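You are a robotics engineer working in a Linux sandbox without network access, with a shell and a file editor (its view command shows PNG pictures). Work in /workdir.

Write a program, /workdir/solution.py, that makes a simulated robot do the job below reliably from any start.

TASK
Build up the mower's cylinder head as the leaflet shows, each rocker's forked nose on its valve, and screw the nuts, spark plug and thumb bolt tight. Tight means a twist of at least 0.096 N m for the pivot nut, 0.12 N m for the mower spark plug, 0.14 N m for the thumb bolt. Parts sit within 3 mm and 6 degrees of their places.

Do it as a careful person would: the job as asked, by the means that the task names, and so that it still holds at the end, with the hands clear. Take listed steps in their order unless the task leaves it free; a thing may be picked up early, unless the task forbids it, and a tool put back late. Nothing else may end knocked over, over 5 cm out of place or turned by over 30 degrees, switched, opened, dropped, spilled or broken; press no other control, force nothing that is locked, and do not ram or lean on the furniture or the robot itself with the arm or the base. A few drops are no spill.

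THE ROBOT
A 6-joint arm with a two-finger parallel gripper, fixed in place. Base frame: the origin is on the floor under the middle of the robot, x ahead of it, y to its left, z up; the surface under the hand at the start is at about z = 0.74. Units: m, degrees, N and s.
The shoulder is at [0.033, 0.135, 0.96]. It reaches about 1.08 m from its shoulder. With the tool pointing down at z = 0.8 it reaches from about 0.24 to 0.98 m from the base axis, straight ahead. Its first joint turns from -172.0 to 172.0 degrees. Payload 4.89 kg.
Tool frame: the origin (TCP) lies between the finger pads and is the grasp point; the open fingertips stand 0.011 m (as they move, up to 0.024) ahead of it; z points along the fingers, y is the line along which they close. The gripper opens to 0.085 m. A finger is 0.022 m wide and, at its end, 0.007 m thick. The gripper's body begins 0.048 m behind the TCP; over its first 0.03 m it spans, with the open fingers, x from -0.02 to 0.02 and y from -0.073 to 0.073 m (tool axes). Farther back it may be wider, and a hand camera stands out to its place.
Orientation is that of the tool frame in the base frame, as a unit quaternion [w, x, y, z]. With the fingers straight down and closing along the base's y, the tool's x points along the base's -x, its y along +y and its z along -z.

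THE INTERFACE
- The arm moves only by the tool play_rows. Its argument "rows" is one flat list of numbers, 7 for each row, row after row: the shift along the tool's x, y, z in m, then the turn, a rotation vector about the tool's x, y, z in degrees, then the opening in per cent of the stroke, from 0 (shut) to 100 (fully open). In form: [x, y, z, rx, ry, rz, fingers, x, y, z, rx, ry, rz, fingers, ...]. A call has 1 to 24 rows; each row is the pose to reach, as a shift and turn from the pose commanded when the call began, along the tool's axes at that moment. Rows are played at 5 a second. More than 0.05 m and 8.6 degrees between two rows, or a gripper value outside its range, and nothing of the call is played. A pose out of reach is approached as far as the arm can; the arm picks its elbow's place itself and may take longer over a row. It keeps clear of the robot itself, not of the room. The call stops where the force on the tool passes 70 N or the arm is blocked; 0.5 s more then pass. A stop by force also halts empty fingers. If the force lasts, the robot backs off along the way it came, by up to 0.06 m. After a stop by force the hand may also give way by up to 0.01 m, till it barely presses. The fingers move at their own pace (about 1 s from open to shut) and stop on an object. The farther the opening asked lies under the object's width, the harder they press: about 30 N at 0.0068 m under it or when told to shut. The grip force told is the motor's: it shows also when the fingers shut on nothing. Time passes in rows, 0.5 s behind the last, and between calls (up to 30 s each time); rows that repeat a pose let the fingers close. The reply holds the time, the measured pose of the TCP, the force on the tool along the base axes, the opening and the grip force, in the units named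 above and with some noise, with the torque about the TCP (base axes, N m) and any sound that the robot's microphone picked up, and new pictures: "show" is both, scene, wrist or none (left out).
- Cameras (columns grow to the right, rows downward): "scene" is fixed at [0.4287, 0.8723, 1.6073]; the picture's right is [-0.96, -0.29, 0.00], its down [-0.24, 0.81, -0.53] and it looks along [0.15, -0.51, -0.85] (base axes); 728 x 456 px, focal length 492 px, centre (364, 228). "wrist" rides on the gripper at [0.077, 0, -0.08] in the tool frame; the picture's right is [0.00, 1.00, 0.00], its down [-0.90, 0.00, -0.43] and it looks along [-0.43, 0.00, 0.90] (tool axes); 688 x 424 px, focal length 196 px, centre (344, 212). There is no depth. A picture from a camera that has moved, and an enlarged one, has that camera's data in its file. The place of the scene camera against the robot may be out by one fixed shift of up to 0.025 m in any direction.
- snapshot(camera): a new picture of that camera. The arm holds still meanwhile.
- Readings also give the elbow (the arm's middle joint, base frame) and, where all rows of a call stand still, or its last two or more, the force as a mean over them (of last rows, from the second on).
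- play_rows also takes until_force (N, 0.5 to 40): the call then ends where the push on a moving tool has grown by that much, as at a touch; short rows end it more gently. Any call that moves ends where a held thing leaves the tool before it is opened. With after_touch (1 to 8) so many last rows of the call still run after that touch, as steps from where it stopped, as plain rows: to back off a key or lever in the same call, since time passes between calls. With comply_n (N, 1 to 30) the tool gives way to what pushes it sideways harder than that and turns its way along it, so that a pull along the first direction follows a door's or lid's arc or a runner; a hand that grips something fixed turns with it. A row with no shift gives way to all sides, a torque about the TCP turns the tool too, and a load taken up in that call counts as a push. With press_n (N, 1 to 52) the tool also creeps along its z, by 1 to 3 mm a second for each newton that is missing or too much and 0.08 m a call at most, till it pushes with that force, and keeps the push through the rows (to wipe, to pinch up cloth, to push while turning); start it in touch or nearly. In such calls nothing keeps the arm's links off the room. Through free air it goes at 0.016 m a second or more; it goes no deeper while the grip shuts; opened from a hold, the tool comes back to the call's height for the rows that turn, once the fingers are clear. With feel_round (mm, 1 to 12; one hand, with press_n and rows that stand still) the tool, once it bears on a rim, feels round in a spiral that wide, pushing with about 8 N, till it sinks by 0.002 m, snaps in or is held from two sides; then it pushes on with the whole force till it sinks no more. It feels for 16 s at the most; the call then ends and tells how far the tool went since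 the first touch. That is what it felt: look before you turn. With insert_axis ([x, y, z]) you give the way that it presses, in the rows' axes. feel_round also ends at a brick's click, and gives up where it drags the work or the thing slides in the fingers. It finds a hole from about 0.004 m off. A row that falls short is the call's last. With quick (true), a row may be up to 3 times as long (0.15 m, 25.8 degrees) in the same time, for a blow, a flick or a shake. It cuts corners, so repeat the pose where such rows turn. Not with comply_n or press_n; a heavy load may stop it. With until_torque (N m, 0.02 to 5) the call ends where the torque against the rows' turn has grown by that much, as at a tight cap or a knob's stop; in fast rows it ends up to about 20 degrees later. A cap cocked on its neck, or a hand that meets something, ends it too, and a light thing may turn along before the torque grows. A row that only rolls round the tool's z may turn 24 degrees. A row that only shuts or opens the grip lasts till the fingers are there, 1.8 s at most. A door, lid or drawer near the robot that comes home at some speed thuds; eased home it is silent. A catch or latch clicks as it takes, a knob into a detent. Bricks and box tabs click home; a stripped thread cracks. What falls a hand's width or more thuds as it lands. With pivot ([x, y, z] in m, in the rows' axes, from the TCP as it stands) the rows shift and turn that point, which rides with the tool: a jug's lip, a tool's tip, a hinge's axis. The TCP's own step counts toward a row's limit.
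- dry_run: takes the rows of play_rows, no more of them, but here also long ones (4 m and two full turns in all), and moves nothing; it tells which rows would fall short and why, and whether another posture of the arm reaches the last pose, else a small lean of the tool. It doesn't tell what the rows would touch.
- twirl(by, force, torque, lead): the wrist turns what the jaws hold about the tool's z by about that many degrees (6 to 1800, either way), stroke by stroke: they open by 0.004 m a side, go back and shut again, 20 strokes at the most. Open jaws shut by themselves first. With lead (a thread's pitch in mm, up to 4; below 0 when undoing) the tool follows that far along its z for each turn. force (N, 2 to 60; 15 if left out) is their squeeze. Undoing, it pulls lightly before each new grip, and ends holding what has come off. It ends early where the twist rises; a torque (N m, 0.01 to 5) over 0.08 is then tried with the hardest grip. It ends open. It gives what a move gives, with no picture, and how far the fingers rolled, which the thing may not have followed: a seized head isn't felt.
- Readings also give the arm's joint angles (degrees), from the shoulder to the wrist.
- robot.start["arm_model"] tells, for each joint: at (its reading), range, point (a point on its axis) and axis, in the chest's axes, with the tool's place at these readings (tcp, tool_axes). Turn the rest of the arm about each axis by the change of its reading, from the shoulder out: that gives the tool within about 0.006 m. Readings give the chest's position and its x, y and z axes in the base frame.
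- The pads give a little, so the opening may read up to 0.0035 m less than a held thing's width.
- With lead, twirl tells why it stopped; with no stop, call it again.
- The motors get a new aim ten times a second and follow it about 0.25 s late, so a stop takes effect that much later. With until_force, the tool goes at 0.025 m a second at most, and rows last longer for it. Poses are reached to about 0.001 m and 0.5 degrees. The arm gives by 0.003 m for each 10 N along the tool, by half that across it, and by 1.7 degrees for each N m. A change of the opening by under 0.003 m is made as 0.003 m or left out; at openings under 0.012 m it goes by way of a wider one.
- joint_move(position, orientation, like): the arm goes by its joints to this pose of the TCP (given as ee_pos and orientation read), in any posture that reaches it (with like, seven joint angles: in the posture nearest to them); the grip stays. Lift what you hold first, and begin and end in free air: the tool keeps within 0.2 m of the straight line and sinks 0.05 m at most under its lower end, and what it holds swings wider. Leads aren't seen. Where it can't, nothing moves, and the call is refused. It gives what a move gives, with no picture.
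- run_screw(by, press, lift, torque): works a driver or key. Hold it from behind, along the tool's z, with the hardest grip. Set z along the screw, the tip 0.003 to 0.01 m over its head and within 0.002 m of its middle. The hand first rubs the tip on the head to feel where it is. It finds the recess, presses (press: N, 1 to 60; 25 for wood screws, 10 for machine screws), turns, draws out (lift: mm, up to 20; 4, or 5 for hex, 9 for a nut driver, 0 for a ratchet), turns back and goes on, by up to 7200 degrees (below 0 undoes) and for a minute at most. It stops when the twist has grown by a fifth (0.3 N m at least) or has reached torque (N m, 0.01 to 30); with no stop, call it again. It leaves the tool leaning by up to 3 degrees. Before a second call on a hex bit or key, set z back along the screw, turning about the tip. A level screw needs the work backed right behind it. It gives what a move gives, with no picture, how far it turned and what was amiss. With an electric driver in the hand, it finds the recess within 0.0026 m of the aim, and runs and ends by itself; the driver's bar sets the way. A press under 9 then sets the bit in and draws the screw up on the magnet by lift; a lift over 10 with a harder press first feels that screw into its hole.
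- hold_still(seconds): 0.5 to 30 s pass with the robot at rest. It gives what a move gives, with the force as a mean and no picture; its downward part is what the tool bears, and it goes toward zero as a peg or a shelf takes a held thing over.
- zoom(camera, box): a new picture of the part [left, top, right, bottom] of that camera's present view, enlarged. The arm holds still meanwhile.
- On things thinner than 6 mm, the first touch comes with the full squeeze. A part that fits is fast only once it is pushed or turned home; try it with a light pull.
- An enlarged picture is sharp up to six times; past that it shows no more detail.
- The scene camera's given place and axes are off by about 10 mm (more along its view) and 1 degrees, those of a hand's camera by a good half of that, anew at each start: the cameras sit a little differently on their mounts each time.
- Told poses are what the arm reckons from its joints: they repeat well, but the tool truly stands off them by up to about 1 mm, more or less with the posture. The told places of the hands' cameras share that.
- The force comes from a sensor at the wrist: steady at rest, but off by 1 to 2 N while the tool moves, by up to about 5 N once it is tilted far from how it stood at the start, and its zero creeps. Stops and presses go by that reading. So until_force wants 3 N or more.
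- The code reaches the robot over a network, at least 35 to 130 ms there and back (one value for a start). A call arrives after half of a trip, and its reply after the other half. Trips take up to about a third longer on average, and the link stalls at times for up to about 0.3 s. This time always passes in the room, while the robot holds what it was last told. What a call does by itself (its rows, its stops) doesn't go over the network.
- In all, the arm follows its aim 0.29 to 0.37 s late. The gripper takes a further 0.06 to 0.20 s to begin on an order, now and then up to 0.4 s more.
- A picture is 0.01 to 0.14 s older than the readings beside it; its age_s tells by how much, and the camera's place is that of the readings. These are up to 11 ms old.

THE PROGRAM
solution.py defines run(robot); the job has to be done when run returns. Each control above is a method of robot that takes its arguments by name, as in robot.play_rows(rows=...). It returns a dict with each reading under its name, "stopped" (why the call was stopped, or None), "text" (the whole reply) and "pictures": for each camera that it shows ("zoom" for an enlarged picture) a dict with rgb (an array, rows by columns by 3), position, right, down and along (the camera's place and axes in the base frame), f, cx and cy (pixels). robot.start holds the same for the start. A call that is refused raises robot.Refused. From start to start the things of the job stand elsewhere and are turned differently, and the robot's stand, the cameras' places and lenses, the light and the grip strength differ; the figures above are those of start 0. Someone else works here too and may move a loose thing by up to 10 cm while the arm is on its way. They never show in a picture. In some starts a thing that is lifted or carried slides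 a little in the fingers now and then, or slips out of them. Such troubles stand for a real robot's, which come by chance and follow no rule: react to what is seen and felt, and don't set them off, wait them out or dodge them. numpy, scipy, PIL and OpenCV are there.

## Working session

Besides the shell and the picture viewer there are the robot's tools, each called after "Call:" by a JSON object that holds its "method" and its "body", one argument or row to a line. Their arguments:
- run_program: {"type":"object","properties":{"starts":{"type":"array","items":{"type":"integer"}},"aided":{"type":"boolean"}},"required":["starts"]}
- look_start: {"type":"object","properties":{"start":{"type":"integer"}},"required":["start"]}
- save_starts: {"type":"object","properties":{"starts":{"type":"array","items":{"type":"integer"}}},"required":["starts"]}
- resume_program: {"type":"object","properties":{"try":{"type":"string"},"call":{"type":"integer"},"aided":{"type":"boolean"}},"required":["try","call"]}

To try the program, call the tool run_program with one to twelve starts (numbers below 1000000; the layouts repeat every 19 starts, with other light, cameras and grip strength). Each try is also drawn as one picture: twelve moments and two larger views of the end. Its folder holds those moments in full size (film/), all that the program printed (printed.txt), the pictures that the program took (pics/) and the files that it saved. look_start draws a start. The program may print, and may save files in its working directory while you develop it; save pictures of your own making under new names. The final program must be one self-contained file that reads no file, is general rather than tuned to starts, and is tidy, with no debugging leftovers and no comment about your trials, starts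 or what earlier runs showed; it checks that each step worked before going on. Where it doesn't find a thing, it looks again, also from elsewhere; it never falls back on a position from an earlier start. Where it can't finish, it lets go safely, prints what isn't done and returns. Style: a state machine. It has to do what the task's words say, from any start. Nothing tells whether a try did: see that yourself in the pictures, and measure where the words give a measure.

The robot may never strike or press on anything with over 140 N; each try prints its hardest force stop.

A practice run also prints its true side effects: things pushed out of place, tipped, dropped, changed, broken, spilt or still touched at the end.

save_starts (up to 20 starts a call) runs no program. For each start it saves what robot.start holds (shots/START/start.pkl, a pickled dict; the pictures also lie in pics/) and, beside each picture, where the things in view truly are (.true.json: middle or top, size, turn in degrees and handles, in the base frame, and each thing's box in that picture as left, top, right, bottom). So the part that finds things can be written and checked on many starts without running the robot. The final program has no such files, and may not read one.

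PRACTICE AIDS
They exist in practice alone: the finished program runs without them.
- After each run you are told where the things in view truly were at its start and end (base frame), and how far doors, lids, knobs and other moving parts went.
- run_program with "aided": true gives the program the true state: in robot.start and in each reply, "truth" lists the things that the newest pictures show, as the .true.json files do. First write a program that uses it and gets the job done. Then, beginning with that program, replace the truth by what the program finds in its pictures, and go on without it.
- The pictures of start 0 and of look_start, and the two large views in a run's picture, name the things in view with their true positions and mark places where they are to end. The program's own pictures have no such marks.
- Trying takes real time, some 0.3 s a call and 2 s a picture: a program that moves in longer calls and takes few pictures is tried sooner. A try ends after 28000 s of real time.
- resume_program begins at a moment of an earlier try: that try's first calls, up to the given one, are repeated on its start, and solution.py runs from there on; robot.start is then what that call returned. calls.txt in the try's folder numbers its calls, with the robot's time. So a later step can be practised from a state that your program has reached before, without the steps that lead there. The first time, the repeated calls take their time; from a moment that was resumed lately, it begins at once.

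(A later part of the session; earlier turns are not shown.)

```bash
cd /workdir; cat src/d_models.py src/d_parts.py
```

```text
# ---------------------------------------------------------------- the bench, the parts and the hand
# Board frame: z = 0 on the board, x along it towards the rack, y away from the robot.
# Head frame: the same axes, with the origin under the threaded post.

SIDES = (-1, 1)
TABLE_Z, BOARD_HEIGHT = -12.0, 752.0
HEAD_ON_BOARD = at(-20.5, 35)
RACK_Z, RACK_Y = 30.0, -90.0
ROD_HOLES, PLUG_HOLE = (165.0, 210.0), 265.0
DECK_Z, RIM_Z, STUD_SEAT_Z, STUD_TOP_Z, DOWEL_TOP_Z = 78.0, 84.0, 106.0, 127.0, 96.0


def head_shape():
    pieces = [box(-63.6, 121.6, -59.6, 59.6, 75.5, DECK_Z), box(-63.6, 121.6, -59.6, 59.6, 13, 75.5, drawn=False),
              box(-78.2, 135.4, -74.4, 74.4, 0, 13.1), cylinder(8, DECK_Z, 100)]
    marks = [hole(5.3, 100), hole(8.45, DECK_Z, 88)]
    for s in SIDES:
        pieces += [box(-49.55, 49.55, s * 45.55, s * 40.2, DECK_Z, 83.7),
                   box(s * 49.55, s * 44.2, -40.2, 40.2, DECK_Z, 83.7),
                   cylinder(8, DECK_Z, 83.7, 0, s * 53), cylinder(2, 83.7, 94, 0, s * 53),
                   prism(ring(6.66, 6, s * 26, -3, 30), DECK_Z, 105.9), cylinder(4.04, 105.9, 126, s * 26, -3),
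                   cylinder(9, DECK_Z, 100.7, s * 26, 24, drawn=False), cylinder(10.5, 100.7, 103.9, s * 26, 24),
                   cylinder(3.1, 103.9, 108.45, s * 26, 24)]
        marks.append(hole(4.97, DECK_Z, s * 26, -24))
    return Shape(pieces, marks, 2.5)


def board_shape():
    pieces = [box(-369.3, 369.3, -134.5, 134.5, TABLE_Z, 0), box(147.3, 344.7, -110, -70, 0, RACK_Z)]
    pieces += [box(-325, -175, 35 + s * 35.1, 35 + s * 42.9, 0, 8.8) for s in SIDES]
    return Shape(pieces, [hole(4, RACK_Z, x, RACK_Y) for x in (*ROD_HOLES, 325)], 4.0)


def gasket_shape():
    pieces = []
    for s in SIDES:
        pieces += [box(-50, 50, s * 46, s * 39, 0, 2), box(s * 50, s * 43, -39, 39, 0, 2),
                   cylinder(7.9, 0, 2, 0, s * 53)]
    return Shape(pieces, [hole(2.9, z, 0, s * 53, facing) for s in SIDES for z, facing in ((2, 1), (0, -1))], 2.5)


def rod_shape():
    return Shape([lathed((1.2, 0), (3, 1.8), (3, 86.2), (1.2, 88))], spacing=2.5)


def rod_end_shape():
    """The last few millimetres of a rod, with the facets that glint on its chamfer."""
    facets = [([(1.6 * x, 1.6 * y, 0.4), (2.7 * x, 2.7 * y, 1.5)], unit(np.array([x, y, -1]))) for x, y in ring(1, 12)]
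    return Shape([lathed((1.2, 0), (3, 1.8), (3, 7)), cylinder(3, 7, 9, drawn=False)], facets, 1.2)


def rocker_shape():
    nose = [(s * x, y) for s in SIDES for x, y in ((6.63, 4), (6.63, 30.7), (4.55, 32.8))]
    tail = [(s * x, y) for s in SIDES for x, y in ((7, -5), (4.3, -23.3), (2.2, -25.4))]
    pieces = [cylinder(8.6, 0, 10.15), prism(nose, 3.7, 9.6), prism(tail, 3.7, 9.6), cylinder(3.1, 9.6, 12.6, 0, -21)]
    pieces += [box(s * 4.45, s * 6.45, 23, 31, 0, 3.7) for s in SIDES]
    return Shape(pieces, [hole(5.45, 10.15), hole(5.45, 0, facing=-1)], 1.5)


def nut_shape():
    return Shape([prism(ring(9.62, 6, phase=30), -6.33, 6.33)], [hole(4.6, 6.33), hole(4.6, -6.33, facing=-1)], 1.2)


def plug_shape():
    return Shape([cylinder(6.8, -12, 0), cylinder(9.5, 0, 8.2), prism(ring(12.1, 6, phase=30), 8.2, 19.15),
                  lathed((6.05, 19.15), (6.05, 50.2), (4.1, 52.2)), lathed((3.04, 52.2), (3.04, 59.1), (2.15, 60))],
                 spacing=1.5)


def cover_shape():
    pieces = [box(-49.7, 49.7, -45.7, 45.7, 47, 50.7), box(-35.4, 35.4, -21.1, 21.1, 50.7, 63.5)]
    for s in SIDES:
        pieces += [box(-49.7, 49.7, s * 45.7, s * 41.8, 0, 47), box(s * 49.7, s * 45.8, -41.8, 41.8, 0, 47),
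                   cylinder(8, 0, 4.4, 0, s * 53)]
    ears = [hole(3.3, z, 0, s * 53, facing) for s in SIDES for z, facing in ((4.4, 1), (0, -1))]
    stripes = [([(-39.9, s * 31.1, 52.5), (39.9, s * 31.1, 52.5), (39.9, s * 34.9, 52.5), (-39.9, s * 34.9, 52.5)], UP)
               for s in SIDES]
    return Shape(pieces, [hole(3.6, 63.5)] + ears + stripes, 3.0)


def bolt_shape():
    knob = Piece([(*p, z) for r, z in ((13.5, 63.6), (15.05, 65.1), (15.05, 74.3), (13.5, 75.8))
                  for p in ring(r, 8, phase=22.5)])
    return Shape([lathed((2, 0), (2.9, 1), (2.9, 58.6)), cylinder(8.1, 58.6, 63.6), knob])


HEAD, BOARD = head_shape(), board_shape()
GASKET_LINE = np.array([(x, y, 1) for s in SIDES for k in range(-42, 43, 6) for x, y in ((k, s * 42.5), (s * 46.5, k))])
ROD_END = rod_end_shape()
ROD_SHAFT = Shape([cylinder(3, z0, z1, drawn=z0 == -9) for z0, z1 in ((-11, -9), (-9, 0), (0, 2))], spacing=0.8)
FIXTURES, RACK = Shape(BOARD.pieces[1:], spacing=0), Shape(BOARD.pieces[1:2], spacing=0)
BOARD_EDGES = Shape([box(-371, 371, s * 133, s * 136, -4, 0) for s in SIDES]
                    + [box(s * 368, s * 371, -136, 136, -4, 0) for s in SIDES], spacing=0)
TABLE = Shape([box(-900, 900, -260, 600, -90, TABLE_Z)], spacing=0)
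NEIGHBOURS = Shape([Piece([(x, y, z) for x in (-420, 460) for y, z in ((176, -12), (362, 256), (460, 256), (460, -12))]),
                    box(-600, -412, 60, 300, TABLE_Z, 50), box(412, 600, 60, 400, TABLE_Z, 70)], spacing=0)
STAND = Shape([box(-300, 200, -245, 245, 0, 805), cylinder(90, 805, 1060, 60)], spacing=0)

FULL_OPENING = 85.3


def fingertip(opening):
    """How far the fingertips stand ahead of the TCP."""
    return np.sqrt(57.5 ** 2 - (opening / 2 - 5.7) ** 2) - 33.5


def surface_points(piece, spacing):
    points = []
    for a, b, c in piece.corners[piece.hull.simplices]:
        n = int(np.ceil(2 * max(norm(a - b), norm(b - c), norm(c - a)) / spacing))
        u, v = np.array([(i, j) for i in range(n + 1) for j in range(n + 1 - i)]).T / n
        points.append(a + np.outer(u, b - a) + np.outer(v, c - a))
    points = np.vstack(points)
    _, first = np.unique(np.floor(points / spacing), axis=0, return_index=True)
    return np.vstack([piece.corners, points[first]])


@functools.lru_cache(None)
def hand_shape(opening):
    """The gripper at an opening: a solid for what it hides, and padded points for what it may touch."""
    tip, half = fingertip(opening), opening / 2
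    fine, coarse = [], [cylinder(40, -150, -78), box(-30, 30, -42, 42, -90, -62), box(-68, -30, -24, 24, -135, -70),
                        box(-12, 12, -10, 10, -70, -50)]
    for s in SIDES:
        def link(width, outline):
            return Piece([(x, s * y, z) for x in (-width, width) for y, z in outline])
        fine += [box(-11, 11, s * half, s * (half + 6.6), tip - 37.5, tip),
                 link(8, [(half + 6, tip - 5), (half + 12, tip - 8), (half + 31, tip - 48), (half + 2, tip - 48)])]
        coarse += [link(19.5, [(half + 2, tip - 42), (half + 12, tip - 39), (20, -82), (7, -82)]),
                   link(14, [(half + 20, tip - 46), (half + 31, tip - 48), (62 + half / 4, -62 - half / 2), (30, -90)])]
    camera = [box(66, 100, -16, 16, -114, -72), box(30, 75, -8, 8, -122, -95)]
    near = np.vstack([surface_points(p, 3.5) for p in fine])
    far = np.vstack([surface_points(p, 9.0) for p in coarse + camera])
    return Shape(fine + coarse[:2] + coarse[3:], spacing=0), np.vstack([near, far]), np.r_[0 * near[:, 0], 2.5 + 0 * far[:, 0]]


FINGERS = Shape(hand_shape(85)[0].pieces[:4], spacing=0)


# ---------------------------------------------------------------- the kinds of parts

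def spins(step, whole=360):
    return [turn('z', yaw) for yaw in np.arange(0, whole, step)]


def both_ways_up(turns, middle):
    return turns + [T @ at(z=2 * middle) @ turn('x', 180) for T in turns]


def slanted(degrees, yaw=0):
    """A direction so many degrees off a part's axis."""
    return (turn('z', yaw) @ turn('y', degrees))[:3, 2]


class Pinch:
    """A place to take a part: the point between the pads, the line they close along, the width there.

    depths tells how far the fingertips may reach past the point, the best first, and slides how
    far off the middle of the pads the point may lie.
    """

    def __init__(self, point, closing, width, depths, penalty=0.0, slides=(4,)):
        self.point, self.closing = np.array(point, float), np.array(closing, float)
        self.width, self.depths, self.penalty = width, depths, penalty
        self.slides = [0] + [s * slide for slide in slides for s in SIDES]


def all_round(z, step, widths, depths, penalty=0.0, slides=(4,)):
    """Pinches across a part's axis; with two widths, every other one is across corners."""
    return [Pinch((0, 0, z), turn('z', yaw)[:3, 0], widths[k % len(widths)], depths, penalty + 1.5 * (k % len(widths)), slides)
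            for k, yaw in enumerate(np.arange(0, 180, step))]


class Kind:
    """What the program knows about one sort of part."""

    def __init__(self, name, shape, colour, spread, spot, rests, pinches, turns, entry, caught, play,
                 anchor=None, lifts=(8,), is_round=False, righting=(), thread=None):
        self.name, self.shape = name, shape
        self.colour, self.spread = np.array(colour), np.array(spread)   # green, warm and light, against the board's
        self.spot, self.anchor = spot, shape.middle if anchor is None else np.array(anchor, float)
        self.lifts = lifts          # the heights over a surface at which its coloured spot is sought
        self.rests = rests          # directions that may point up, each with the turn after which it looks the same
        self.pinches = pinches
        self.turns = turns          # the turns that leave it as good on its seat
        self.entry = entry          # the height over its seat where it may first touch
        self.caught = caught        # the height under which its seat guides it
        self.play = play            # the step between tries at finding the seat
        self.is_round = is_round
        self.righting = righting    # directions to set it down by, their slack, and the steps then left to stand right
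        self.thread = thread


Thread = collections.namedtuple('Thread', 'lead torque ride grip')
X, Y = np.eye(3)[:2]
STEEL = (-0.04, 0.09)

GASKET = Kind(
    'gasket', gasket_shape(), (0.46, -0.11, 0), (0.11, 0.15, 1), 30, [],
    [Pinch((s * 46.5, y, 1), X, 7, (3, 1.8), y == 0) for s in SIDES for y in (-21, 0, 21)]
    + [Pinch((x, s * 42.5, 1), Y, 7, (3, 1.8), 1) for s in SIDES for x in (-24, 24)],
    both_ways_up(spins(180), 1), 12, 3, 0.9, lifts=(8, 44))
ROD = Kind(
    'push rod', rod_shape(), (*STEEL, 0), (0.035, 0.06, 1), 5, [(UP, 1)] + [(slanted(a), 180) for a in (90, 80)],
    [pinch for z in (79, 9) for pinch in all_round(z, 30, [6], (9, 4, 1.5), 0, (4, 9.2))] + all_round(44, 30, [6], (4, 1.5), 4, (18,)),
    both_ways_up(spins(15), 44), 57, 30, 3.5, is_round=True, righting=[(slanted(90, yaw), 30, 0) for yaw in range(0, 360, 15)])
ROCKER = Kind(
    'rocker', rocker_shape(), (0.24, 1.1, 0), (0.08, 0.35, 1), 7,
    [(slanted(a, 90), 360) for a in (0, 180, 20, -20, 160, 200)] + [(X, 360), (-X, 360)],
    [Pinch((0, 0, 5.1), X, 17.9, (3.6, 2)), Pinch((0, 3.7, 6.6), Y, 58.3, (3.5, 2, 0.5), 4),
     Pinch((0, 23, 6.6), X, 13.3, (3, 1), 7, (8,)), Pinch((0, -21, 6.6), X, 10.5, (3, 1), 8)],
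    [np.eye(4)], 21, 3, 0.9, righting=[(UP, 28, 0), (X, 10, 1), (-X, 10, 1)])
NUT = Kind(
    'nut', nut_shape(), (*STEEL, -0.7), (0.035, 0.06, 0.6), 6, [(UP, 60), (X, 180)],
    all_round(0, 30, [16.8, 19.2], (1.6, 3.5)) + all_round(0, 30, [16.8, 19.2], (-2.5,), 5, (4, 8))
    + [Pinch((0, 0, 0), UP, 12.7, (5, 1, -4.5), 1)],
    both_ways_up(spins(15), 0), 11, 10.8, 0.7, righting=[(UP, 28, 0), (-UP, 28, 0)], thread=Thread(1.25, 0.18, 8.5, -1.6))
PLUG = Kind(
    'spark plug', plug_shape(), (-0.02, 0.17, 0.65), (0.04, 0.08, 0.4), 6, [(UP, 60), (slanted(95), 360), (slanted(85), 360)],
    all_round(13.7, 30, [24], (4.5, 7, 2)) + all_round(42, 30, [12.2], (8, 4), 3)
    + [Pinch((0, 0, 24), UP, 72, (7, 4), 6)],
    spins(15), 12, 11, 0.9, anchor=(0, 0, 34), lifts=(8, 26, 44), thread=Thread(1.5, 0.22, 8.0, 9.2))
COVER = Kind(
    'cover', cover_shape(), (*STEEL, -0.7), (0.035, 0.06, 0.6), 30,
    [(UP, 180), (-UP, 180), (X, 360), (slanted(107, 90), 360), (slanted(73, 90), 360)],
    [Pinch((0, 0, 57.5), Y, 44, (3.5,)), Pinch((0, 0, 57.5), X, 72, (3.5,), 2)]
    + [Pinch((x, s * 43.7, 10), Y, 4, (6, 3), 6, ()) for s in SIDES for x in (-24, 24)]
    + [Pinch((s * 47.7, y, 10), X, 4, (6, 3), 6, ()) for s in SIDES for y in (-20, 20)],
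    spins(180), 10, 3, 0.9, lifts=(34,), righting=[(UP, 20, 0), (X, 14, 1), (-X, 14, 1)])
BOLT = Kind(
    'thumb bolt', bolt_shape(), (-0.04, 1.7, -0.1), (0.15, 0.45, 1), 8,
    [(slanted(a), 360) for a in (80, 91, 69, 102)] + [(slanted(80, 22.5), 360), (UP, 45), (-UP, 45)],
    all_round(69.7, 22.5, [27.8, 30], (5, 8, 2.5)) + [Pinch((0, 0, 69.7), UP, 12.2, (-8.7,), 4, ())]
    + all_round(44, 22.5, [5.8], (4, 2), 4, ()) + all_round(24, 22.5, [5.8], (3, 1.5), 5, ())
    + [Pinch((0, 0, 37.9), UP, 75.8, (5, 3), 7)],
    spins(15), 58, 10, 1.2, anchor=(0, 0, 68), lifts=(8, 26, 44),
    righting=[(slanted(80, yaw), 12, 0) for yaw in range(0, 360, 15)], thread=Thread(1.0, 0.25, 7.0, 64.7))

STEPS = [(GASKET, at(z=RIM_Z)), *[(ROD, at(s * 26, -24, 21.7)) for s in SIDES],
         *[(ROCKER, at(s * 26, -3, 106)) for s in SIDES], *[(NUT, at(s * 26, -3, 122.5)) for s in SIDES],
         (PLUG, at(88, 0, DECK_Z)), (COVER, at(z=86)), (BOLT, at(z=91.4))]
STORED = [(GASKET, at(-250, 35, 9)), (PLUG, at(265, RACK_Y, RACK_Z)),
          *[(ROD, at(x, RACK_Y, 3)) for x in ROD_HOLES]]
```

```bash
cd /workdir; cat src/e_find.py src/f_arm.py
```

```text
# ---------------------------------------------------------------- finding things in pictures

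def tints(rgb):
    """How green, how warm and how light each pixel is."""
    r, g, b = np.moveaxis(np.log(rgb + 10.0), -1, 0)
    return np.stack([g - (r + b) / 2, r - b, (r + g + b) / 3], -1).astype(np.float32)


def guess_board(view):
    """The board's pose in the base frame, from the colours of a view laid flat on its level."""
    cell, half = 6.0, 200
    axis = (np.arange(2 * half) - half) * cell
    ground = np.stack([*np.meshgrid(axis, axis), np.full((2 * half, 2 * half), BOARD_HEIGHT)], -1)
    pixels = view.project(ground)
    colours = view.sample(tints(view.soft), pixels)
    seen = view.unhidden(ground.reshape(-1, 3)).reshape(ground.shape[:2])
    green = (np.clip((colours[..., 0] - 0.1) / 0.08, -1, 1) * (colours[..., 1] < 0.2) - (colours[..., 1] >= 0.2)) * seen
    wood = np.clip((colours[..., 1] - 0.3) / 0.3, 0, 1) * seen
    near = np.stack(np.meshgrid(axis[half - 80:half + 81], axis[half - 80:half + 81]), -1)
    best = (-np.inf, None)
    for yaw in range(0, 360, 3):
        x, y = np.abs(np.moveaxis(near @ turn('z', yaw)[:2, :2], -1, 0))
        rack = np.all(np.abs(near @ turn('z', yaw)[:2, :2] - (246, RACK_Y)) < (105, 30), -1)
        board = (x < 370) & (y < 135)
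        rim = (x < 410) & (y < 175) & ~board
        score = cv2.filter2D(green.astype(np.float32), -1, np.float32(rim / rim.sum() - board / board.sum()))
        score += cv2.filter2D(wood.astype(np.float32), -1, np.float32(rack / rack.sum()))
        score[ground[..., :2] @ turn('z', yaw)[:2, 1] < 250] = -np.inf
        spot = np.unravel_index(score.argmax(), score.shape)
        if score[spot] > best[0]:
            best = score[spot], at(*ground[spot]) @ turn('z', yaw)
    return best


def novelty(view):
    """How surely each pixel differs from an earlier picture taken from the same place, or else from its surroundings."""
    earlier = view.earlier
    if earlier is None:
        before = tints(cv2.medianBlur(view.rgb, 25))
    else:
        pixels = np.float32([(0.2, 0.3), (0.8, 0.3), (0.8, 0.8), (0.2, 0.8)] * view.size)
        ground = [view.eye - view.eye[2] / ray[2] * ray for ray in map(view.ray, pixels)]
        warp = cv2.getPerspectiveTransform(np.float32(earlier.project(ground)), pixels)
        before = cv2.warpPerspective(tints(earlier.soft), warp, view.rgb.shape[1::-1], borderMode=cv2.BORDER_REPLICATE)
    now, near = tints(view.soft), np.ones((5, 5))
    now -= np.median(now - before, (0, 1))
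    excess = np.maximum(0, np.maximum(now - cv2.dilate(before, near), cv2.erode(before, near) - now))
    return np.float32(1 - np.exp(-((excess / (0.06, 0.1, 0.3)) ** 2).sum(-1)))


def room_at(points, solids):
    """The distance from each point to the nearest of some things."""
    return np.min([thing.distances(points.reshape(-1, 3)) for thing in solids], 0).reshape(points.shape[:-1])


def is_green(T, views):
    """Whether a gasket's colour shows in a pose; the bare rim of the head has the same outline."""
    points = apply(T, GASKET_LINE)
    greens = np.concatenate([v.sample(tints(v.soft), v.project(points))[v.unhidden(points + 2 * UP), 0] for v in views])
    return np.sum(greens > 0.3) > 0.6 * len(greens)


def gasket_near(point, views):
    """The score and the pose of the gasket, laid so that the rays through the green pixels meet it."""
    eyes, rays = np.zeros((0, 3)), np.zeros((0, 3))
    for v in views:
        green = v.ray(np.argwhere(tints(v.soft)[::3, ::3, 0] > 0.38)[:, ::-1] * 3.0)
        green = green[norm(np.cross(point - v.eye, green)) < 125]
        green = green[::1 + len(green) // 50]
        eyes, rays = np.vstack([eyes, 0 * green + v.eye]), np.vstack([rays, green])
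    if len(rays) < 15:
        return 0.0, at(*point)

    def misses(x, guess):
        offsets = apply(guess @ from_vector(x), GASKET_LINE) - eyes[:, None]
        return np.sqrt(((offsets ** 2).sum(-1) - (offsets @ rays[..., None])[..., 0] ** 2).min(1) + 9)

    ups = [UP] + [slanted(55, yaw) for yaw in range(0, 360, 60)]
    guesses = [at(*point) @ spin @ tipping(up, UP) for up in ups for spin in spins(45, 180)]
    results = [(least_squares(misses, np.zeros(6), loss='cauchy', f_scale=8, x_scale=20, max_nfev=25, args=[T]), T) for T in guesses]
    result, T = min(results, key=lambda entry: entry[0].cost)
    fits = [fit(GASKET.shape, T @ from_vector(result.x) @ spin, views, (4, 4, 4, 6, 6, 6), 4) for spin in spins(90, 180)]
    return max(((score * is_green(T, views), T) for score, T in fits), key=lambda entry: entry[0])


class Survey:
    """Views of the whole bench, laid on its surface to tell where each kind's colour stands out."""

    CELL = 2.5

    def __init__(self, views, board, standing):
        self.views, self.sights = views, {}
        x, y = np.meshgrid(np.arange(-640, 640, self.CELL), np.arange(-240, 200, self.CELL))
        self.ground = apply(board.pose, np.stack([x, y, np.full_like(x, TABLE_Z)], -1))
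        for thing in [board] + standing:
            local = apply(inverse(thing.pose), self.ground)[..., :2]
            for corners in (piece.corners for piece in thing.shape.pieces if np.ptp(piece.corners, axis=0)[:2].min() > 30):
                under = np.all((local > corners[:, :2].min(0)) & (local < corners[:, :2].max(0)), -1)
                self.ground[under, 2] = np.maximum(self.ground[under, 2], apply(thing.pose, corners)[:, 2].max())
        self.odds = np.where((abs(self.ground[..., 2] - 30) < 25) | (np.abs(x) > 480) | (y < -215), 0.4, 1)
        bare = (np.abs(x) < 360) & (np.abs(y) < 125) & (self.ground[..., 2] < 5)
        self.tints = [tints(v.soft) for v in views]
        self.weights = [1 + 2 * novelty(v) if v.earlier else 1 for v in views]
        on_board = [v.sample(t, v.project(self.ground))[seen & bare] for v, t, seen in zip(views, self.tints, self.seen(8))]
        usual = np.median(np.vstack(on_board), 0)
        for t, colours in zip(self.tints, on_board):
            t -= np.r_[usual[:2], np.median(colours[:, 2]) if len(colours) > 500 else usual[2]].astype(np.float32)

    def seen(self, lift):
        """For each view, where it shows the points at some height over the surface."""
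        if lift not in self.sights:
            points = (self.ground + lift * UP).reshape(-1, 3)
            self.sights[lift] = [v.unhidden(points).reshape(self.odds.shape) for v in self.views]
        return self.sights[lift]

    def leads(self, kind, lift):
        """The points at some height over the surface where a part of this kind may lie, each with its promise."""
        points, total, count = self.ground + lift * UP, 0.0, 0.3
        for v, t, weight, seen in zip(self.views, self.tints, self.weights, self.seen(lift)):
            like = weight * np.exp(-0.5 * (((t - kind.colour) / kind.spread) ** 2).sum(-1)).astype(np.float32)
            total, count = total + seen * v.sample(like, v.project(points)), count + seen
        size = kind.spot / self.CELL
        promise = cv2.GaussianBlur(total / count, (0, 0), size * (1.5 if kind is GASKET else 1))
        if kind.spot < 20:
            promise -= cv2.GaussianBlur(total / count, (0, 0), 2.5 * size)
        peaks = (promise == cv2.dilate(promise, np.ones((int(4 * size),) * 2))) & (promise > 0.008)
        return list(zip((promise * self.odds)[peaks], points[peaks]))

    def finds(self, kind, taken, thorough):
        """What may be parts of a kind, apart from the things already known: score, pose and the views of each."""
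        leads = sorted((lead for lift in kind.lifts for lead in self.leads(kind, lift)), key=lambda lead: -lead[0])
        tried = []
        for promise, point in leads:
            is_new = all(norm(point - other) > 3 * kind.spot for other in tried) and room_at(point[None], taken)[0] > 4
            views = self.showing(point) if is_new and len(tried) < (4 if thorough else 16) else []
            if views:
                tried.append(point)
                score, T = recognise(kind, point, views, 20 if kind is ROCKER else kind.spot + 4, thorough)
                yield score * min(1.0, 0.55 + 3.5 * promise), T, views

    def showing(self, point):
        """The two views that show a point best."""
        views = [v for v in self.views if v.unhidden(point[None] + 5 * UP)[0]]
        return sorted(views, key=lambda v: np.abs(v.project(point) / v.size - 0.5).max())[:2]


def attitudes(kind, thorough=False):
    """The ways a part of this kind may lie."""
    rests = [(slanted(np.degrees(np.arccos(1 - (2 * k + 1) / 90)), 137.5 * k), 360) for k in range(90)] if thorough else kind.rests
    step = float(np.clip(400 / kind.shape.radius, 6, 15)) * (1.3 if thorough else 1)
    return [spin @ tipping(up, UP) for up, period in rests for spin in spins(step, period)]


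def recognise(kind, anchor, views, span, thorough=False):
    """The score and the pose of a part whose anchor is near a point."""
    if kind is GASKET:
        return gasket_near(anchor, views)
    guesses = [placed(R, anchor - R[:3, :3] @ kind.anchor) for R in attitudes(kind, thorough)]
    return search(kind.shape, guesses, views, span, (4, 4, 4, 10, 10, 10), 12 if thorough else 6)


# ---------------------------------------------------------------- rods, which mirror what is round them and have no colour to go by

def stroke(direction, start, end):
    """A filter that takes the mean along a line, between two distances from its middle."""
    ends = [np.int32(np.round(32 + distance * np.array([np.cos(direction), np.sin(direction)]))).tolist() for distance in (start, end)]
    line = cv2.line(np.zeros((65, 65), np.float32), *ends, 1)
    return line / line.sum()


class RodSearch:
    """Thin things that are new in the views of the bench, away from the known things."""

    def __init__(self, views, board, known, solids):
        self.views, self.board, self.solids = views, board, solids
        self.open = [np.float32(1 - view.outlined(known + [Thing(FINGERS, view.screens[0][1])])) for view in views]
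        self.changes = [mask * cv2.blur(novelty(view), (5, 5)) for view, mask in zip(views, self.open)]

    def streaks(self):
        """The short lines in the views, the clearest first: strength, eye, and the rays through two of their points."""
        directions, found = np.radians(np.arange(0, 180, 3)), []
        lines = [stroke(a, -19, 19) - 0.8 * cv2.GaussianBlur(stroke(a, -19, 19), (0, 0), 6) for a in directions]
        for view, change in zip(self.views, self.changes):
            small = cv2.resize(change, None, fx=0.5, fy=0.5, interpolation=cv2.INTER_AREA)
            matches = [cv2.filter2D(small, -1, line) for line in lines]
            best, strength = np.argmax(matches, 0), np.max(matches, 0)
            for row, column in np.argwhere((strength == cv2.dilate(strength, np.ones((41, 41)))) & (strength > 0.08)):
                pixel, a = 2.0 * np.array([column, row]) + 0.5, directions[best[row, column]]
                ray = view.ray(pixel)
                x, y, _ = apply(inverse(self.board.pose), view.eye - view.eye[2] / ray[2] * ray)
                if abs(x) < 620 and -215 < y < 180:
                    found.append((strength[row, column], view.eye, ray, view.ray(pixel + (np.cos(a), np.sin(a)))))
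        return sorted(found, key=lambda streak: -streak[0])

    def in_line_with(self, eye, ray, next_ray):
        """Of the rods that would show as a streak and that rest on something, the one that the views agree on best."""
        along = unit(next_ray - ray)
        u, w = np.meshgrid(np.arange(-100, 100, 2.0), np.arange(-60, 220, 2.0))
        plane = eye + u[..., None] * along + ((TABLE_Z - eye[2]) / ray[2] - w[..., None]) * ray
        total, count = 0.0, 0.4
        for view, change, mask in zip(self.views, self.changes, self.open):
            seen = view.unhidden(plane.reshape(-1, 3)).reshape(u.shape) * view.sample(mask, view.project(plane))
            total, count = total + seen * view.sample(change, view.project(plane)), count + seen
        gain, room, best = np.float32(total / count), np.float32(room_at(plane, self.solids)), (0.0, None)
        for a in np.radians(np.arange(-81, 82, 3)):
            gaps = np.array([cv2.erode(room, np.uint8(stroke(a, 0, 21 * s) > 0)) for s in SIDES])
            match = cv2.filter2D(gain, -1, stroke(a, -22, 22) - 0.35 * (stroke(a, 24, 32) + stroke(a, -32, -24)))
            match *= (gaps.min(0) > 0) & (gaps.max(0) < 5.5) & (abs(u) < 40)
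            if match.max() > best[0]:
                middle = plane.reshape(-1, 3)[match.argmax()]
                best = match.max(), placed(tipping(UP, np.cos(a) * along - np.sin(a) * ray), middle) @ at(z=-44)
        return best

    def finds(self):
        """What may be lying rods: the score and the pose of each."""
        for strength, eye, ray, next_ray in self.streaks()[:10]:
            promise, T = self.in_line_with(eye, ray, next_ray)
            note('rod lead', strength, promise, T is not None and apply(T, ROD.shape.middle), T is not None and T[:3, 2])
            if promise > 0.35:
                yield promise, rested_rod(T, self.solids)


def rested_rod(T, solids):
    """A rod's pose, lowered and tipped until the solids bear it."""
    middle, yaw = apply(T, ROD.shape.middle), turn('z', heading(T[:3, 2]))
    turns = [yaw @ turn('y', tilt) for tilt in round(angle(T[:3, 2], UP)) + np.arange(-12, 13)]
    undersides = np.array([apply(R, np.linspace((3, 0, -42), (3, 0, 42), 43)) for R in turns]) + middle
    lifts = np.zeros(len(turns))
    for step in 8 / 2.0 ** np.arange(8):
        lifts += np.where(room_at(undersides + lifts[:, None, None] * UP, solids).min(1) > 0, -step, step)
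    return placed(turns[lifts.argmin()], middle + lifts.min() * UP) @ at(z=-44)


def lying_rod(guess, views, solids):
    """The score and the pose of a lying rod; any long edge looks like one, so it is sought close to the guess alone."""
    middle = at(*apply(guess, ROD.shape.middle))
    guesses = [middle @ turn('z', yaw) @ inverse(middle) @ rested_rod(guess, solids) for yaw in range(-8, 9, 2)]
    leeway = (1, 1, 0.1, 0.1, 0.1, 3)
    T = search(ROD.shape, guesses, views, 8, leeway, hold=(0.001, 0.001, 1000))[1]
    return fit(ROD.shape, rested_rod(T, solids), views, leeway, 1.0)


def standing_rod(guess, views):
    """The score and the pose of a rod that stands in a hole, from where each view shows its upper end."""
    end, waist = placed(DOWNWARD, apply(guess, (0, 0, 88))), apply(guess, (0, 0, 13.5))
    scores, ends = zip(*[search(ROD_END, [end], [v], 7, (2, 2, 0.01, 0.5, 0.5, 0.1), hold=(0.001, 0.001, 1000)) for v in views])
    tops = np.array(ends)[:, :3, 3]
    if np.mean(scores) < 0.4 or norm(tops[0] - tops[-1]) > 2.5:
        return 0.0, guess
    return np.mean(scores), placed(tipping(UP, unit(tops.mean(0) - waist)), tops.mean(0)) @ at(z=-88)


def rod_ends(T):
    """The poses of a rod's two ends, the one nearer to the origin first."""
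    return sorted([T, T @ at(z=88) @ turn('x', 180)], key=lambda end: norm(end[:3, 3]))


def slid_rod(T, views):
    """The pose of a held rod, shifted along itself to where its near end shows (tool frame)."""
    near = rod_ends(T)[0]
    slide = max(np.arange(-12, 12, 0.25), key=lambda s: evidence(ROD_END, near @ at(z=s), views) - min(0.04 * abs(s), 0.15))
    return at(*(slide * near[:3, 2])) @ T


def swung_rod(T, views):
    """The pose of a held rod, swung along the pads to where its far end shows with nothing beyond it (tool frame)."""
    near, far = rod_ends(T)
    swings = [at(*near[:3, 3]) @ turn('y', pitch) @ at(*-near[:3, 3]) for pitch in np.arange(-24, 24, 0.4)]
    return max(swings, key=lambda S: evidence(ROD_END, S @ far, views) - evidence(ROD_SHAFT, S @ far, views)) @ T


# ---------------------------------------------------------------- the arm's controls

class Trouble(Exception):
    """A step did not go as planned."""


def between(start, goal, shift=40.0, degrees=7.5):
    """Poses on the straight way to a goal, the start left out."""
    v = to_vector(inverse(start) @ goal)
    n = int(np.ceil(max(norm(v[:3]) / shift, norm(v[3:]) / degrees, 1)))
    return [start @ from_vector(v * k / n) for k in range(1, n + 1)]


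class Arm:
    """Moves, grips and pictures, with all poses in the working frame."""

    def __init__(self, robot):
        self.robot, self.kinematics = robot, Kinematics(robot.start)
        self.frame, self.camera_error, self.opening = np.eye(4), np.eye(4), FULL_OPENING
        self.read(robot.start)
        self.aim = self.pose
        self.lens = robot.start['pictures']['wrist']
        self.told_mounts = [inverse(self.pose) @ camera_pose(self.lens)]

    def read(self, reply):
        w, x, y, z = reply['orientation']
        T = at(*(1000 * np.array(reply['ee_pos'])))
        T[:3, :3] = Rotation.from_quat([x, y, z, w]).as_matrix()
        self.pose, self.width = inverse(self.frame) @ T, 1000 * reply['width']
        self.force = np.array(reply['force']) @ self.frame[:3, :3]
        return reply

    def shift_frame(self, T):
        """Make T the origin of the working frame."""
        self.frame, self.pose, self.aim = self.frame @ T, inverse(T) @ self.pose, inverse(T) @ self.aim

    @property
    def told_mount(self):
        """The camera's pose on the tool as the robot tells it, with the rounding evened out."""
        first = self.told_mounts[0]
        return first @ from_vector(np.mean([to_vector(inverse(first) @ T) for T in self.told_mounts], 0))

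    @property
    def mount(self):
        return self.told_mounts[0] @ self.camera_error

    def joints(self, T, margin=3.0):
        return self.kinematics.joints(self.frame @ T, margin)

    def frames(self, q):
        return [inverse(self.frame) @ T for T in self.kinematics.frames(q)]

    def play(self, poses, **options):
        """Go through the poses; False where the call was stopped on the way."""
        for k in range(0, len(poses), 20):
            part = poses[k:k + 20]
            rows = [np.r_[to_vector(inverse(self.aim) @ T) / [1e3, 1e3, 1e3, 1, 1, 1], self.opening / FULL_OPENING * 100]
                    for T in part]
            reply = self.read(self.robot.play_rows(rows=np.concatenate(rows).tolist(), **options))
            note_reply(reply)
            if reply['stopped'] or 'out of reach' in reply['text']:
                self.aim = self.pose
                return False
            self.aim = part[-1]
        return True

    def line(self, goal, shift=40.0, **options):
        return self.play(between(self.aim, goal, shift) + [goal], **options)

    def settle(self, goal):
        """Come to a pose as exactly as the arm can, by aiming off by what it missed."""
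        self.line(goal)
        for _ in range(3):
            miss = (goal[:3, 3] - self.pose[:3, 3]) * (1, 1, 0)
            if norm(miss) < 0.3:
                break
            self.line(at(*(0.7 * miss)) @ self.aim)

    def grip(self, opening):
        self.opening = float(np.clip(opening, 0, FULL_OPENING))
        self.play([self.aim])

    def twirl(self, thread):
        """Turn a screw down stroke by stroke: whether its twist was reached, and how far it was turned."""
        reply = self.read(self.robot.twirl(by=1800, force=15, torque=thread.torque, lead=thread.lead))
        self.aim, self.opening = self.pose, self.width
        note('twirl', {k: v for k, v in reply.items() if k in ('stopped', 'fingers rolled', 'strokes', 'heard', 'time')})
        return 'torque asked' in (reply['stopped'] or ''), reply.get('fingers rolled', 0.0)

    def picture(self, point=None, zoom=1.0):
        """A picture of the hand's camera, enlarged about a point, and the camera's pose."""
        size, centre = np.array(self.lens['rgb'].shape[1::-1]), np.array([self.lens['cx'], self.lens['cy']])
        if zoom <= 1:
            picture = self.robot.snapshot(camera='wrist')['pictures']['wrist']
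        else:
            p, half = apply(inverse(self.pose @ self.mount), point), size / zoom / 2
            middle = np.clip(centre + self.lens['f'] * p[:2] / max(p[2], 1), half, size - half)
            picture = self.robot.zoom(camera='wrist', box=np.r_[middle - half, middle + half].tolist())['pictures']['zoom']
        told = inverse(self.frame) @ camera_pose(picture)
        pose = told @ inverse(self.told_mount)
        if norm(pose[:3, 3] - self.pose[:3, 3]) < 1.0:
            self.told_mounts.append(inverse(self.pose) @ told)
        self.pose = pose
        return picture, told @ self.camera_error
```

```bash
cd /workdir; cat src/g_cell.py src/h_plan.py
```

```text
# ---------------------------------------------------------------- moving and looking among known things

class Thing:
    def __init__(self, shape, pose, kind=None, is_stored=False):
        self.shape, self.pose, self.kind, self.is_stored = shape, pose, kind, is_stored

    @property
    def middle(self):
        return apply(self.pose, self.shape.middle)

    def distances(self, points, paddings=0.0):
        """The distance to each of the padded points, told up to FAR."""
        local, out = apply(inverse(self.pose), points), np.full(len(points), np.inf)
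        near = np.maximum(self.shape.low - local, local - self.shape.high).max(1) < paddings + FAR
        out[near] = self.shape.distance(local[near])
        return np.minimum(out - paddings, FAR)

    def clearance(self, points, paddings=0.0):
        return self.distances(points, paddings).min()


FAR = 12.0
CRUISING_Z = 70.0
GAZE = unit(np.array([-0.31, 0.0, 0.95]))
LEANS = [(0, 0), (-15, 0), (15, 0), (-30, 0), (40, 0), (0, 20), (0, -20), (-10, 35), (-10, -35)]


def pointing(yaw, lean=0.0, side=0.0):
    """The hand pointing down; a lean above zero lifts the camera."""
    return turn('z', yaw) @ DOWNWARD @ turn('y', lean) @ turn('x', side)


class Cell:
    """The arm together with what is known to stand around it."""

    def __init__(self, robot):
        self.arm = Arm(robot)
        self.board, self.head = Thing(BOARD, np.eye(4)), Thing(HEAD, HEAD_ON_BOARD)
        self.loose, self.seated, self.tried = [], [], []
        self.held = None

    def things(self, without=None):
        seated = [Thing(kind.shape, self.head.pose @ seat, kind) for kind, seat in self.seated]
        return [t for t in [self.board, self.head] + self.loose + seated if t is not without]

    def obstacles(self, without=None):
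        room = [Thing(TABLE, self.board.pose), Thing(NEIGHBOURS, self.board.pose), Thing(STAND, inverse(self.arm.frame))]
        return room + self.things(without)

    def has_room(self, thing, slack, without=None):
        """Whether a thing could lie so, reaching no farther than some slack into any other."""
        others, is_hollow = self.obstacles(without), thing.kind in (GASKET, COVER)
        edges = room_at(apply(thing.pose, thing.shape.points), others).min()
        return edges > -slack and (is_hollow or room_at(thing.middle[None], others)[0] > 5 - slack)

    def body(self, T, opening, margin):
        """Padded points on the hand and the wrist; None where the pose is not within reach by a margin."""
        q = self.arm.joints(T, margin)
        if q is None:
            return None
        elbow, wrist1, wrist2, _ = self.arm.frames(q)
        _, points, paddings = hand_shape(round(opening))
        forearm = np.linspace(elbow[:3, 3], wrist1[:3, 3], 10)
        if norm(apply(T, [(85, 0, -95), (0, 0, -90), (0, 0, -20)])[:, None] - forearm).min() < 86 + 3 * margin:
            return None
        links = [*forearm[4:], apply(wrist1, (0, 134, 0)), wrist2[:3, 3], apply(T, (0, 0, -185))]
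        return np.vstack([apply(T, points), links]), np.r_[paddings, [60.0] * 8, 48.0]

    def clearance(self, T, opening, obstacles, load=None, margin=3.0):
        """How near the hand, and a load in it, come to the obstacles."""
        body = self.body(T, opening, margin)
        if body is None:
            return -np.inf
        points, paddings = body
        if load is not None:
            points = np.vstack([points, apply(T @ load.pose, load.shape.points)])
            paddings = np.r_[paddings, np.zeros(len(load.shape.points))]
        least = FAR
        for thing in obstacles:
            least = min(least, thing.clearance(points, paddings))
            if least < -3:
                break
        return least

    def lowest(self, T):
        """The height of the lowest point of the hand and of what it holds."""
        z = apply(T, hand_shape(round(self.arm.opening))[1])[:, 2].min()
        return z if self.held is None else min(z, apply(T @ self.held.pose, self.held.shape.corners)[:, 2].min())

    def raised(self, T, height):
        """T lifted so that nothing hangs below a height, and drawn in where that is out of reach."""
        lifted = at(z=max(0.0, height - self.lowest(T))) @ T
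        outward = unit(((self.arm.frame @ T)[:3, 3] * (1, 1, 0)) @ self.arm.frame[:3, :3])
        options = [at(*(-way * outward)) @ lifted for way in (0, 15, 30, 60, 90, -30, -60)]
        return next((option for option in options if self.arm.joints(option) is not None), T)

    def swing(self, start, goal):
        """Poses on the way through joint space, the start left out."""
        q0, q1 = self.arm.joints(start, 0), self.arm.joints(goal, 0)
        if q0 is None or q1 is None:
            return between(start, goal)
        for n in itertools.count(max(1, int(np.abs(q1 - q0).max() / 8))):
            poses = [start] + [self.arm.frames(q0 + (q1 - q0) * k / n)[3] for k in range(1, n)] + [goal]
            if all(len(between(a, b, 46, 8.2)) == 1 for a, b in zip(poses, poses[1:])):
                return poses[1:]

    def ways(self, goal):
        """Ever higher ways to a pose: each as it comes, and with the hand upright while it swings round."""
        for height in CRUISING_Z + np.array([0, 40, 80, 120, 170, 230, 300]):
            up, over = self.raised(self.arm.aim, height), self.raised(goal, height)
            upright = [self.raised(placed(tipping(T[:3, 2], -UP) @ T, T[:3, 3]), height) for T in (up, over)]
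            for stops in ([up, over], [up, *upright, over]):
                way = [T for a, b in zip(stops, stops[1:]) for T in self.swing(a, b)]
                if min(self.lowest(T) for T in way) > CRUISING_Z - 15:
                    yield between(self.arm.aim, up) + way + between(over, goal)

    def travel(self, goal):
        """Go to a pose over everything that stands in the way."""
        arm, obstacles = self.arm, self.obstacles()

        def room(T):
            return self.clearance(T, arm.opening, obstacles, self.held, 0)

        def is_clear(T, spare):
            return room(T) >= min(spare, *(least - 1 + 0.005 * spare * norm(T[:3, 3] - end[:3, 3]) for end, least in ends))

        ends = [(T, max(-4.0, room(T))) for T in (arm.aim, goal)]
        for spare, options in ((FAR - 2, {}), (2.0, {'until_force': 12})):
            for way in self.ways(goal):
                if all(is_clear(T, spare) for a, b in zip([arm.aim] + way, way) for T in between(a, b, 16, 5)):
                    if not arm.play(way + [goal] * 2, **options):
                        raise Trouble('the arm was stopped on its way')
                    return
        raise Trouble('no free way for the arm')

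    def view(self, point=None, radius=np.inf, without=None):
        """A picture from where the hand stands, enlarged to a ball about a point."""
        arm = self.arm
        zoom = 1.0 if point is None else min(6.0, 1.05 * norm(point - (arm.pose @ arm.mount)[:3, 3]) / radius)
        picture, pose = arm.picture(point, zoom)
        screens = [(hand_shape(round(arm.width))[0], arm.pose, 0.8)]
        screens += [(t.shape, t.pose, 0.3) for t in self.things(without)]
        return View(picture, pose, screens)

    def viewpoint(self, point, targets, distance, earlier, without, liked):
        """A hand pose that shows the target points well, from another side than the earlier views."""
        arm, options = self.arm, []
        now, screens, obstacles = arm.joints(arm.aim, 0), self.things(without), self.obstacles()
        for yaw, (lean, side), scale in itertools.product(range(0, 360, 30), LEANS, (1, 1.35)):
            R = pointing(yaw, lean, side)
            eye = point - scale * distance * R[:3, :3] @ GAZE
            T = placed(R, eye - (R @ arm.mount)[:3, 3])
            q = arm.joints(T)
            if q is not None:
                apart = min([angle(eye - point, v.eye - point) for v in earlier], default=90)
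                cost = max(0, 36 - apart) / 8 + abs(side) / 50 + 4 * (scale - 1)
                if liked is not None:
                    cost += norm(to_vector(inverse(liked) @ R)[3:]) / 25
                else:
                    cost += abs(angle(eye - point, UP) - 27) / 25 + (0 if now is None else np.abs(q - now).max() / 120)
                options.append((cost, T, eye))
        best = (np.inf, None)
        for cost, T, eye in sorted(options, key=lambda option: option[0]):
            if cost < best[0]:
                hidden = np.any([t.shape.hides(apply(inverse(t.pose), targets), apply(inverse(t.pose), eye))
                                 for t in screens], axis=0)
                cost += 6 * hidden.mean()
                if cost < best[0] and self.clearance(T, arm.opening, obstacles, self.held) >= FAR - 1:
                    best = cost, T
        if best[1] is None:
            raise Trouble('no place to look from')
        return best[1]

    def look(self, point, radius, distance, earlier=(), without=None, targets=None, liked=None):
        """Go to a good place and take a picture of a ball about a point."""
        targets = point[None] if targets is None else targets
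        self.travel(self.viewpoint(point, targets, distance, earlier, without, liked))
        return self.view(point, radius, without)


# ---------------------------------------------------------------- choosing grasps

Grasp = collections.namedtuple('Grasp', 'tool width penalty is_axial')
Plan = collections.namedtuple('Plan', 'grasp opening askew is_direct')
RELEASE_GAP = 8.0
AWKWARD = 6.5


@functools.lru_cache(None)
def grasps_of(kind):
    """Every way to hold a kind, as poses of the tool in the part's frame."""
    out = []
    for pinch, sign, pitch in itertools.product(kind.pinches, SIDES, np.arange(0, 360, 7.5)):
        frame = at(*pinch.point) @ tipping(Y, sign * pinch.closing, UP) @ DOWNWARD @ turn('y', pitch)
        for slide, (k, depth) in itertools.product(pinch.slides, enumerate(pinch.depths)):
            is_axial = pitch % 180 == 0 and slide == 0 and k == 0 and pinch.penalty == 0
            out.append(Grasp(frame @ at(slide, 0, depth - fingertip(pinch.width)), pinch.width,
                             pinch.penalty + 0.7 * k + abs(slide) / 4, is_axial))
    return out, np.array([g.tool for g in out])


@functools.lru_cache(None)
def outermost(width):
    """A few points of the hand that are the first to touch, as it closes on a part of some width."""
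    tips = [(x, s * y, fingertip(opening)) for x in (-11, 11) for s in SIDES
            for y, opening in ((width / 2, width), (width / 2 + 10, width + 7))]
    return tips + [(x, s * 16, z) for s in SIDES for x, z in ((102, -70), (102, -116), (-70, -68))]


def tilt_cost(up):
    """How awkward the hand is with these directions (tool axes) pointing up."""
    lean, side = np.degrees(np.arctan2(up[..., 0], -up[..., 2])), np.degrees(np.arcsin(np.clip(up[..., 1], -1, 1)))
    cost = (lean / np.where(lean > 0, 45, 30)) ** 2 + (side / 18) ** 2
    return np.where((lean > -52) & (lean < 92) & (abs(side) < 40), cost, np.inf)


def crowding(room):
    """The cost of a small clearance."""
    return np.inf if room < -0.6 else max(0.0, 1 - room / 4) ** 2


class Planner:
    """Finds a grasp that takes a part to its seat, or else one that sets it down better."""

    def __init__(self, cell, part, seat):
        self.cell, self.part, self.kind, self.seat = cell, part, part.kind, seat
        self.pose, self.askew = part.pose, np.eye(4)
        self.others = cell.obstacles(without=part)
        self.seated = [t for t in self.others if t not in cell.loose or norm(t.middle - seat[:3, 3]) < 250]

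    def candidates(self, extra):
        """The grasps with room for the fingertips and the camera, each with a lower bound of its cost, the cheapest first."""
        grasps, tools = grasps_of(self.kind)
        tools = self.pose @ tools
        bounds = np.array([g.penalty for g in grasps]) + tilt_cost(tools[:, 2, :3]) + extra
        for T in self.cell.tried:
            bounds += 3 * (norm((tools - T)[:, :3].reshape(-1, 12) * np.tile((1, 1, 1, 0.02), 3)) < 0.4)
        order = np.argsort(bounds)[:np.isfinite(bounds).sum()]
        probes = np.array([outermost(grasps[i].width) for i in order]).reshape(len(order), 14, 3)
        probes = probes @ tools[order, :3, :3].transpose(0, 2, 1) + tools[order, None, :3, 3]
        room = np.min([t.distances(probes.reshape(-1, 3)) for t in self.others], 0).reshape(len(order), 14).min(1)
        return [(bounds[i], grasps[i]) for i in order[room > -0.6]]

    def approach(self, grasp):
        """The cost of taking the part so, and the opening to come in with."""
        cell, T = self.cell, self.pose @ grasp.tool
        if cell.arm.joints(T, 4) is None or cell.arm.joints(at(z=45) @ T, 4) is None:
            return np.inf, 0
        _, points, paddings = hand_shape(round(grasp.width + 3))
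        if Thing(self.kind.shape, inverse(grasp.tool)).clearance(points, paddings) < -0.2:
            return np.inf, 0
        best, part = (np.inf, 0), Thing(self.kind.shape, self.pose @ inverse(self.askew))
        for gap, extra in ((14, 0), (7, 0.6)):
            if extra < best[0]:
                opening = min(FULL_OPENING, grasp.width + gap)
                cost = extra + crowding(cell.clearance(T, opening, self.others + [part]))
                if cost < best[0] and all(cell.clearance(at(z=z) @ T, opening, [part]) > -0.6 for z in (10, 22, 36)):
                    beside = min(cell.clearance(at(z=z) @ T, opening, self.others) for z in (3, 45))
                    best = min(best, (cost + 4 * crowding(2 * beside - 1.6), opening))
        return best

    def best(self, extra, finish, patience=900):
        best = (np.inf, None)
        for bound, grasp in self.candidates(extra)[:patience]:
            if bound >= best[0] - 0.05:
                break
            cost, opening = self.approach(grasp)
            if bound + cost < best[0]:
                more, goal = finish(grasp)
                if bound + cost + more < best[0]:
                    best = bound + cost + more, (grasp, opening, goal)
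        return best

    def seating(self, tool, width):
        """The cost of seating a part held so, and the best of the turns it may take there."""
        cell, best = self.cell, (np.inf, None)
        options = []
        for S in self.kind.turns:
            T = self.seat @ S @ tool
            joints = [cell.arm.joints(at(z=z) @ T, 4) for z in (0, max(self.kind.entry + 8, 55))]
            if tilt_cost(T[2, :3]) < np.inf and all(q is not None for q in joints):
                strain = (joints[0][5] / 250) ** 2 + max(0, 1 - joints[1][2] / 35) + ((joints[0][4] - 90) / 60) ** 2
                options.append((strain, S, T))
        for strain, S, T in sorted(options, key=lambda option: option[0]):
            if strain < best[0] - 0.05:
                cost = strain + 2 * crowding(cell.clearance(T, width + RELEASE_GAP, self.seated) - 1)
                best = (cost, S) if cost < best[0] else best
        return best

    def direct(self):
        kind, (grasps, tools) = self.kind, grasps_of(self.kind)
        flips = {round(S[2, 2]): S for S in kind.turns}.values()
        extra = np.min([tilt_cost((self.seat @ S @ tools)[:, 2, :3]) for S in flips], 0)
        if kind.thread:
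            extra += [0 if g.is_axial else np.inf if kind is NUT else 1 for g in grasps]
        if kind.shape.high[2] > 50 and kind is not COVER:
            eyes = (tools @ self.cell.arm.mount)[:, :3, 3]
            extra += 3 * np.clip(1.5 - norm(eyes[:, :2]) / 40, 0, 1)
        return self.best(extra, lambda grasp: self.seating(grasp.tool, grasp.width))

    def ways_down(self):
        """The directions that may point up when the part is set down: better ones, or the present one."""
        return [*self.kind.righting, (self.pose[2, :3], 12, 2 if self.kind.righting else 0)]

    def leans(self, tools):
        """For each way of holding, the cost of the best lean to set the part down with, and that lean."""
        leans = np.arange(-37.5, 73, 2.5)
        ups = np.c_[np.sin(np.radians(leans)), 0 * leans, -np.cos(np.radians(leans))]
        in_part = np.einsum('gij,lj->gli', tools[:, :3, :3], ups)
        costs = np.full(in_part.shape[:2], np.inf)
        for direction, slack, steps in self.ways_down():
            miss = np.degrees(np.arccos(np.clip(in_part @ direction, -1, 1))) / slack
            costs = np.minimum(costs, np.where(miss < 1, 12 * steps + 1.5 * miss ** 2, np.inf))
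        costs += tilt_cost(ups)
        return costs.min(1), leans[costs.argmin(1)]

    def spots(self):
        """Free places on the board in easy reach, the nearest first."""
        cell = self.cell
        grid = apply(cell.board.pose, [(x, y, 0) for x in range(-320, 321, 20) for y in range(-90, 91, 20)])
        fixtures = Thing(RACK if self.kind is GASKET else FIXTURES, cell.board.pose)
        standing = [t for t in cell.things(self.part) if t is not cell.board] + [fixtures]
        room = np.min([t.shape.distance(apply(inverse(t.pose), grid + 6 * UP)) for t in standing], 0)
        room -= norm(self.kind.shape.high[:2] - self.kind.shape.low[:2]) / 2 if self.kind.shape.high[2] < 70 else 45
        reach = norm(apply(cell.arm.frame, grid)[:, :2])
        cost = norm(grid - self.part.middle) / 200 + np.maximum(0, 40 - room) / 10 + np.maximum(0, abs(reach - 640) - 130) / 25
        spots = []
        for i in np.argsort(cost):
            if room[i] > min(5, room.max() - 15) and all(norm(grid[i] - spot) > 50 for spot in spots):
                spots.append(grid[i])
        return spots[:8]

    def resting_places(self, tool, width, lean, highest=7):
        """Poses of the tool that set down a part held so, each with its cost."""
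        cell, corners = self.cell, apply(inverse(tool), self.kind.shape.corners)
        R = pointing(0, lean)
        part_low = apply(R, corners)[:, 2].min()
        hand_low = min(apply(R, hand_shape(round(w))[1])[:, 2].min() for w in (width, width + RELEASE_GAP)) - 0.5
        drop, middle = max(0.0, part_low - hand_low), apply(R @ inverse(tool), self.kind.shape.middle)
        for rank, spot in enumerate(self.spots if drop < highest else []):
            poses = [at(*spot) @ spin @ at(-middle[0], -middle[1], -min(part_low, hand_low)) @ R for spin in spins(45)]
            strains = [(q[5] / 200) ** 2 + ((q[4] - 90) / 50) ** 2 if q is not None and q[2] > 35 else np.inf
                       for q in (cell.arm.joints(T, 8) for T in poses)]
            for i in np.argsort(strains):
                if strains[i] < np.inf and cell.clearance(at(z=8) @ poses[i], width + 14, self.others) > 6:
                    yield drop / 2 + rank / 10, poses[i]

    def by_way_of_the_board(self):
        def finish(grasp):
            return next(self.resting_places(grasp.tool, grasp.width, self.leans(grasp.tool[None])[1][0]), (np.inf, None))
        return self.best(self.leans(grasps_of(self.kind)[1])[0], finish)

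    def settled(self, T):
        """How the part comes to lie when it is let go in this pose."""
        up = min((way[0] for way in self.ways_down()), key=lambda direction: angle(direction, T[2, :3]))
        middle = at(*apply(T, self.kind.shape.middle))
        T = middle @ tipping(T[:3, :3] @ up, UP) @ inverse(middle) @ T
        return at(z=-apply(T, self.kind.shape.corners)[:, 2].min()) @ T

    def cost_from(self, T):
        """What it would cost to take the part from another pose."""
        later = copy.copy(self)
        later.pose, later.askew = T, np.eye(4)
        cost = later.direct()[0]
        return min(99.0, 12 + later.by_way_of_the_board()[0]) if cost == np.inf else cost

    def putting_down(self, tool, width):
        """The pose of the tool that sets down a part held so, where it is best taken up again."""
        costs, leans = self.leans(tool[None])
        for highest, lean in itertools.product((7, 25), [*leans[costs < np.inf], 0, 30, 60, -25]):
            best = (np.inf, None)
            for k, (_, T) in enumerate(itertools.islice(self.resting_places(tool, width, lean, highest), 16)):
                cost = self.cost_from(self.settled(T @ inverse(tool)))
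                best = (cost, T) if cost < best[0] else best
                if best[0] < AWKWARD - 2 + 1.5 * k * (k > 5):
                    break
            if best[1] is not None:
                return best[1]
        raise Trouble('no free spot on the board')

    def plan(self, was_moved):
        """Go straight to the seat, unless that is awkward and the part has not been laid better yet; None without a grasp.

        In a tight place the hand comes in a little askew, and the part follows as the fingers close.
        """
        middle = at(*self.part.middle)
        for tilt in [np.eye(4)] + [turn(axis, s * degrees) for degrees in (8, 16) for axis in 'xyz' for s in SIDES]:
            self.pose = middle @ tilt @ inverse(middle) @ self.part.pose
            self.askew = inverse(self.part.pose) @ self.pose
            cost, direct = self.direct()
            is_awkward = cost > AWKWARD + 4 * (self.kind is ROD) and not was_moved
            indirect = self.by_way_of_the_board()[1] if cost == np.inf or is_awkward else None
            if direct or indirect:
                return Plan(*(indirect or direct)[:2], self.askew, not indirect)
        return None
```

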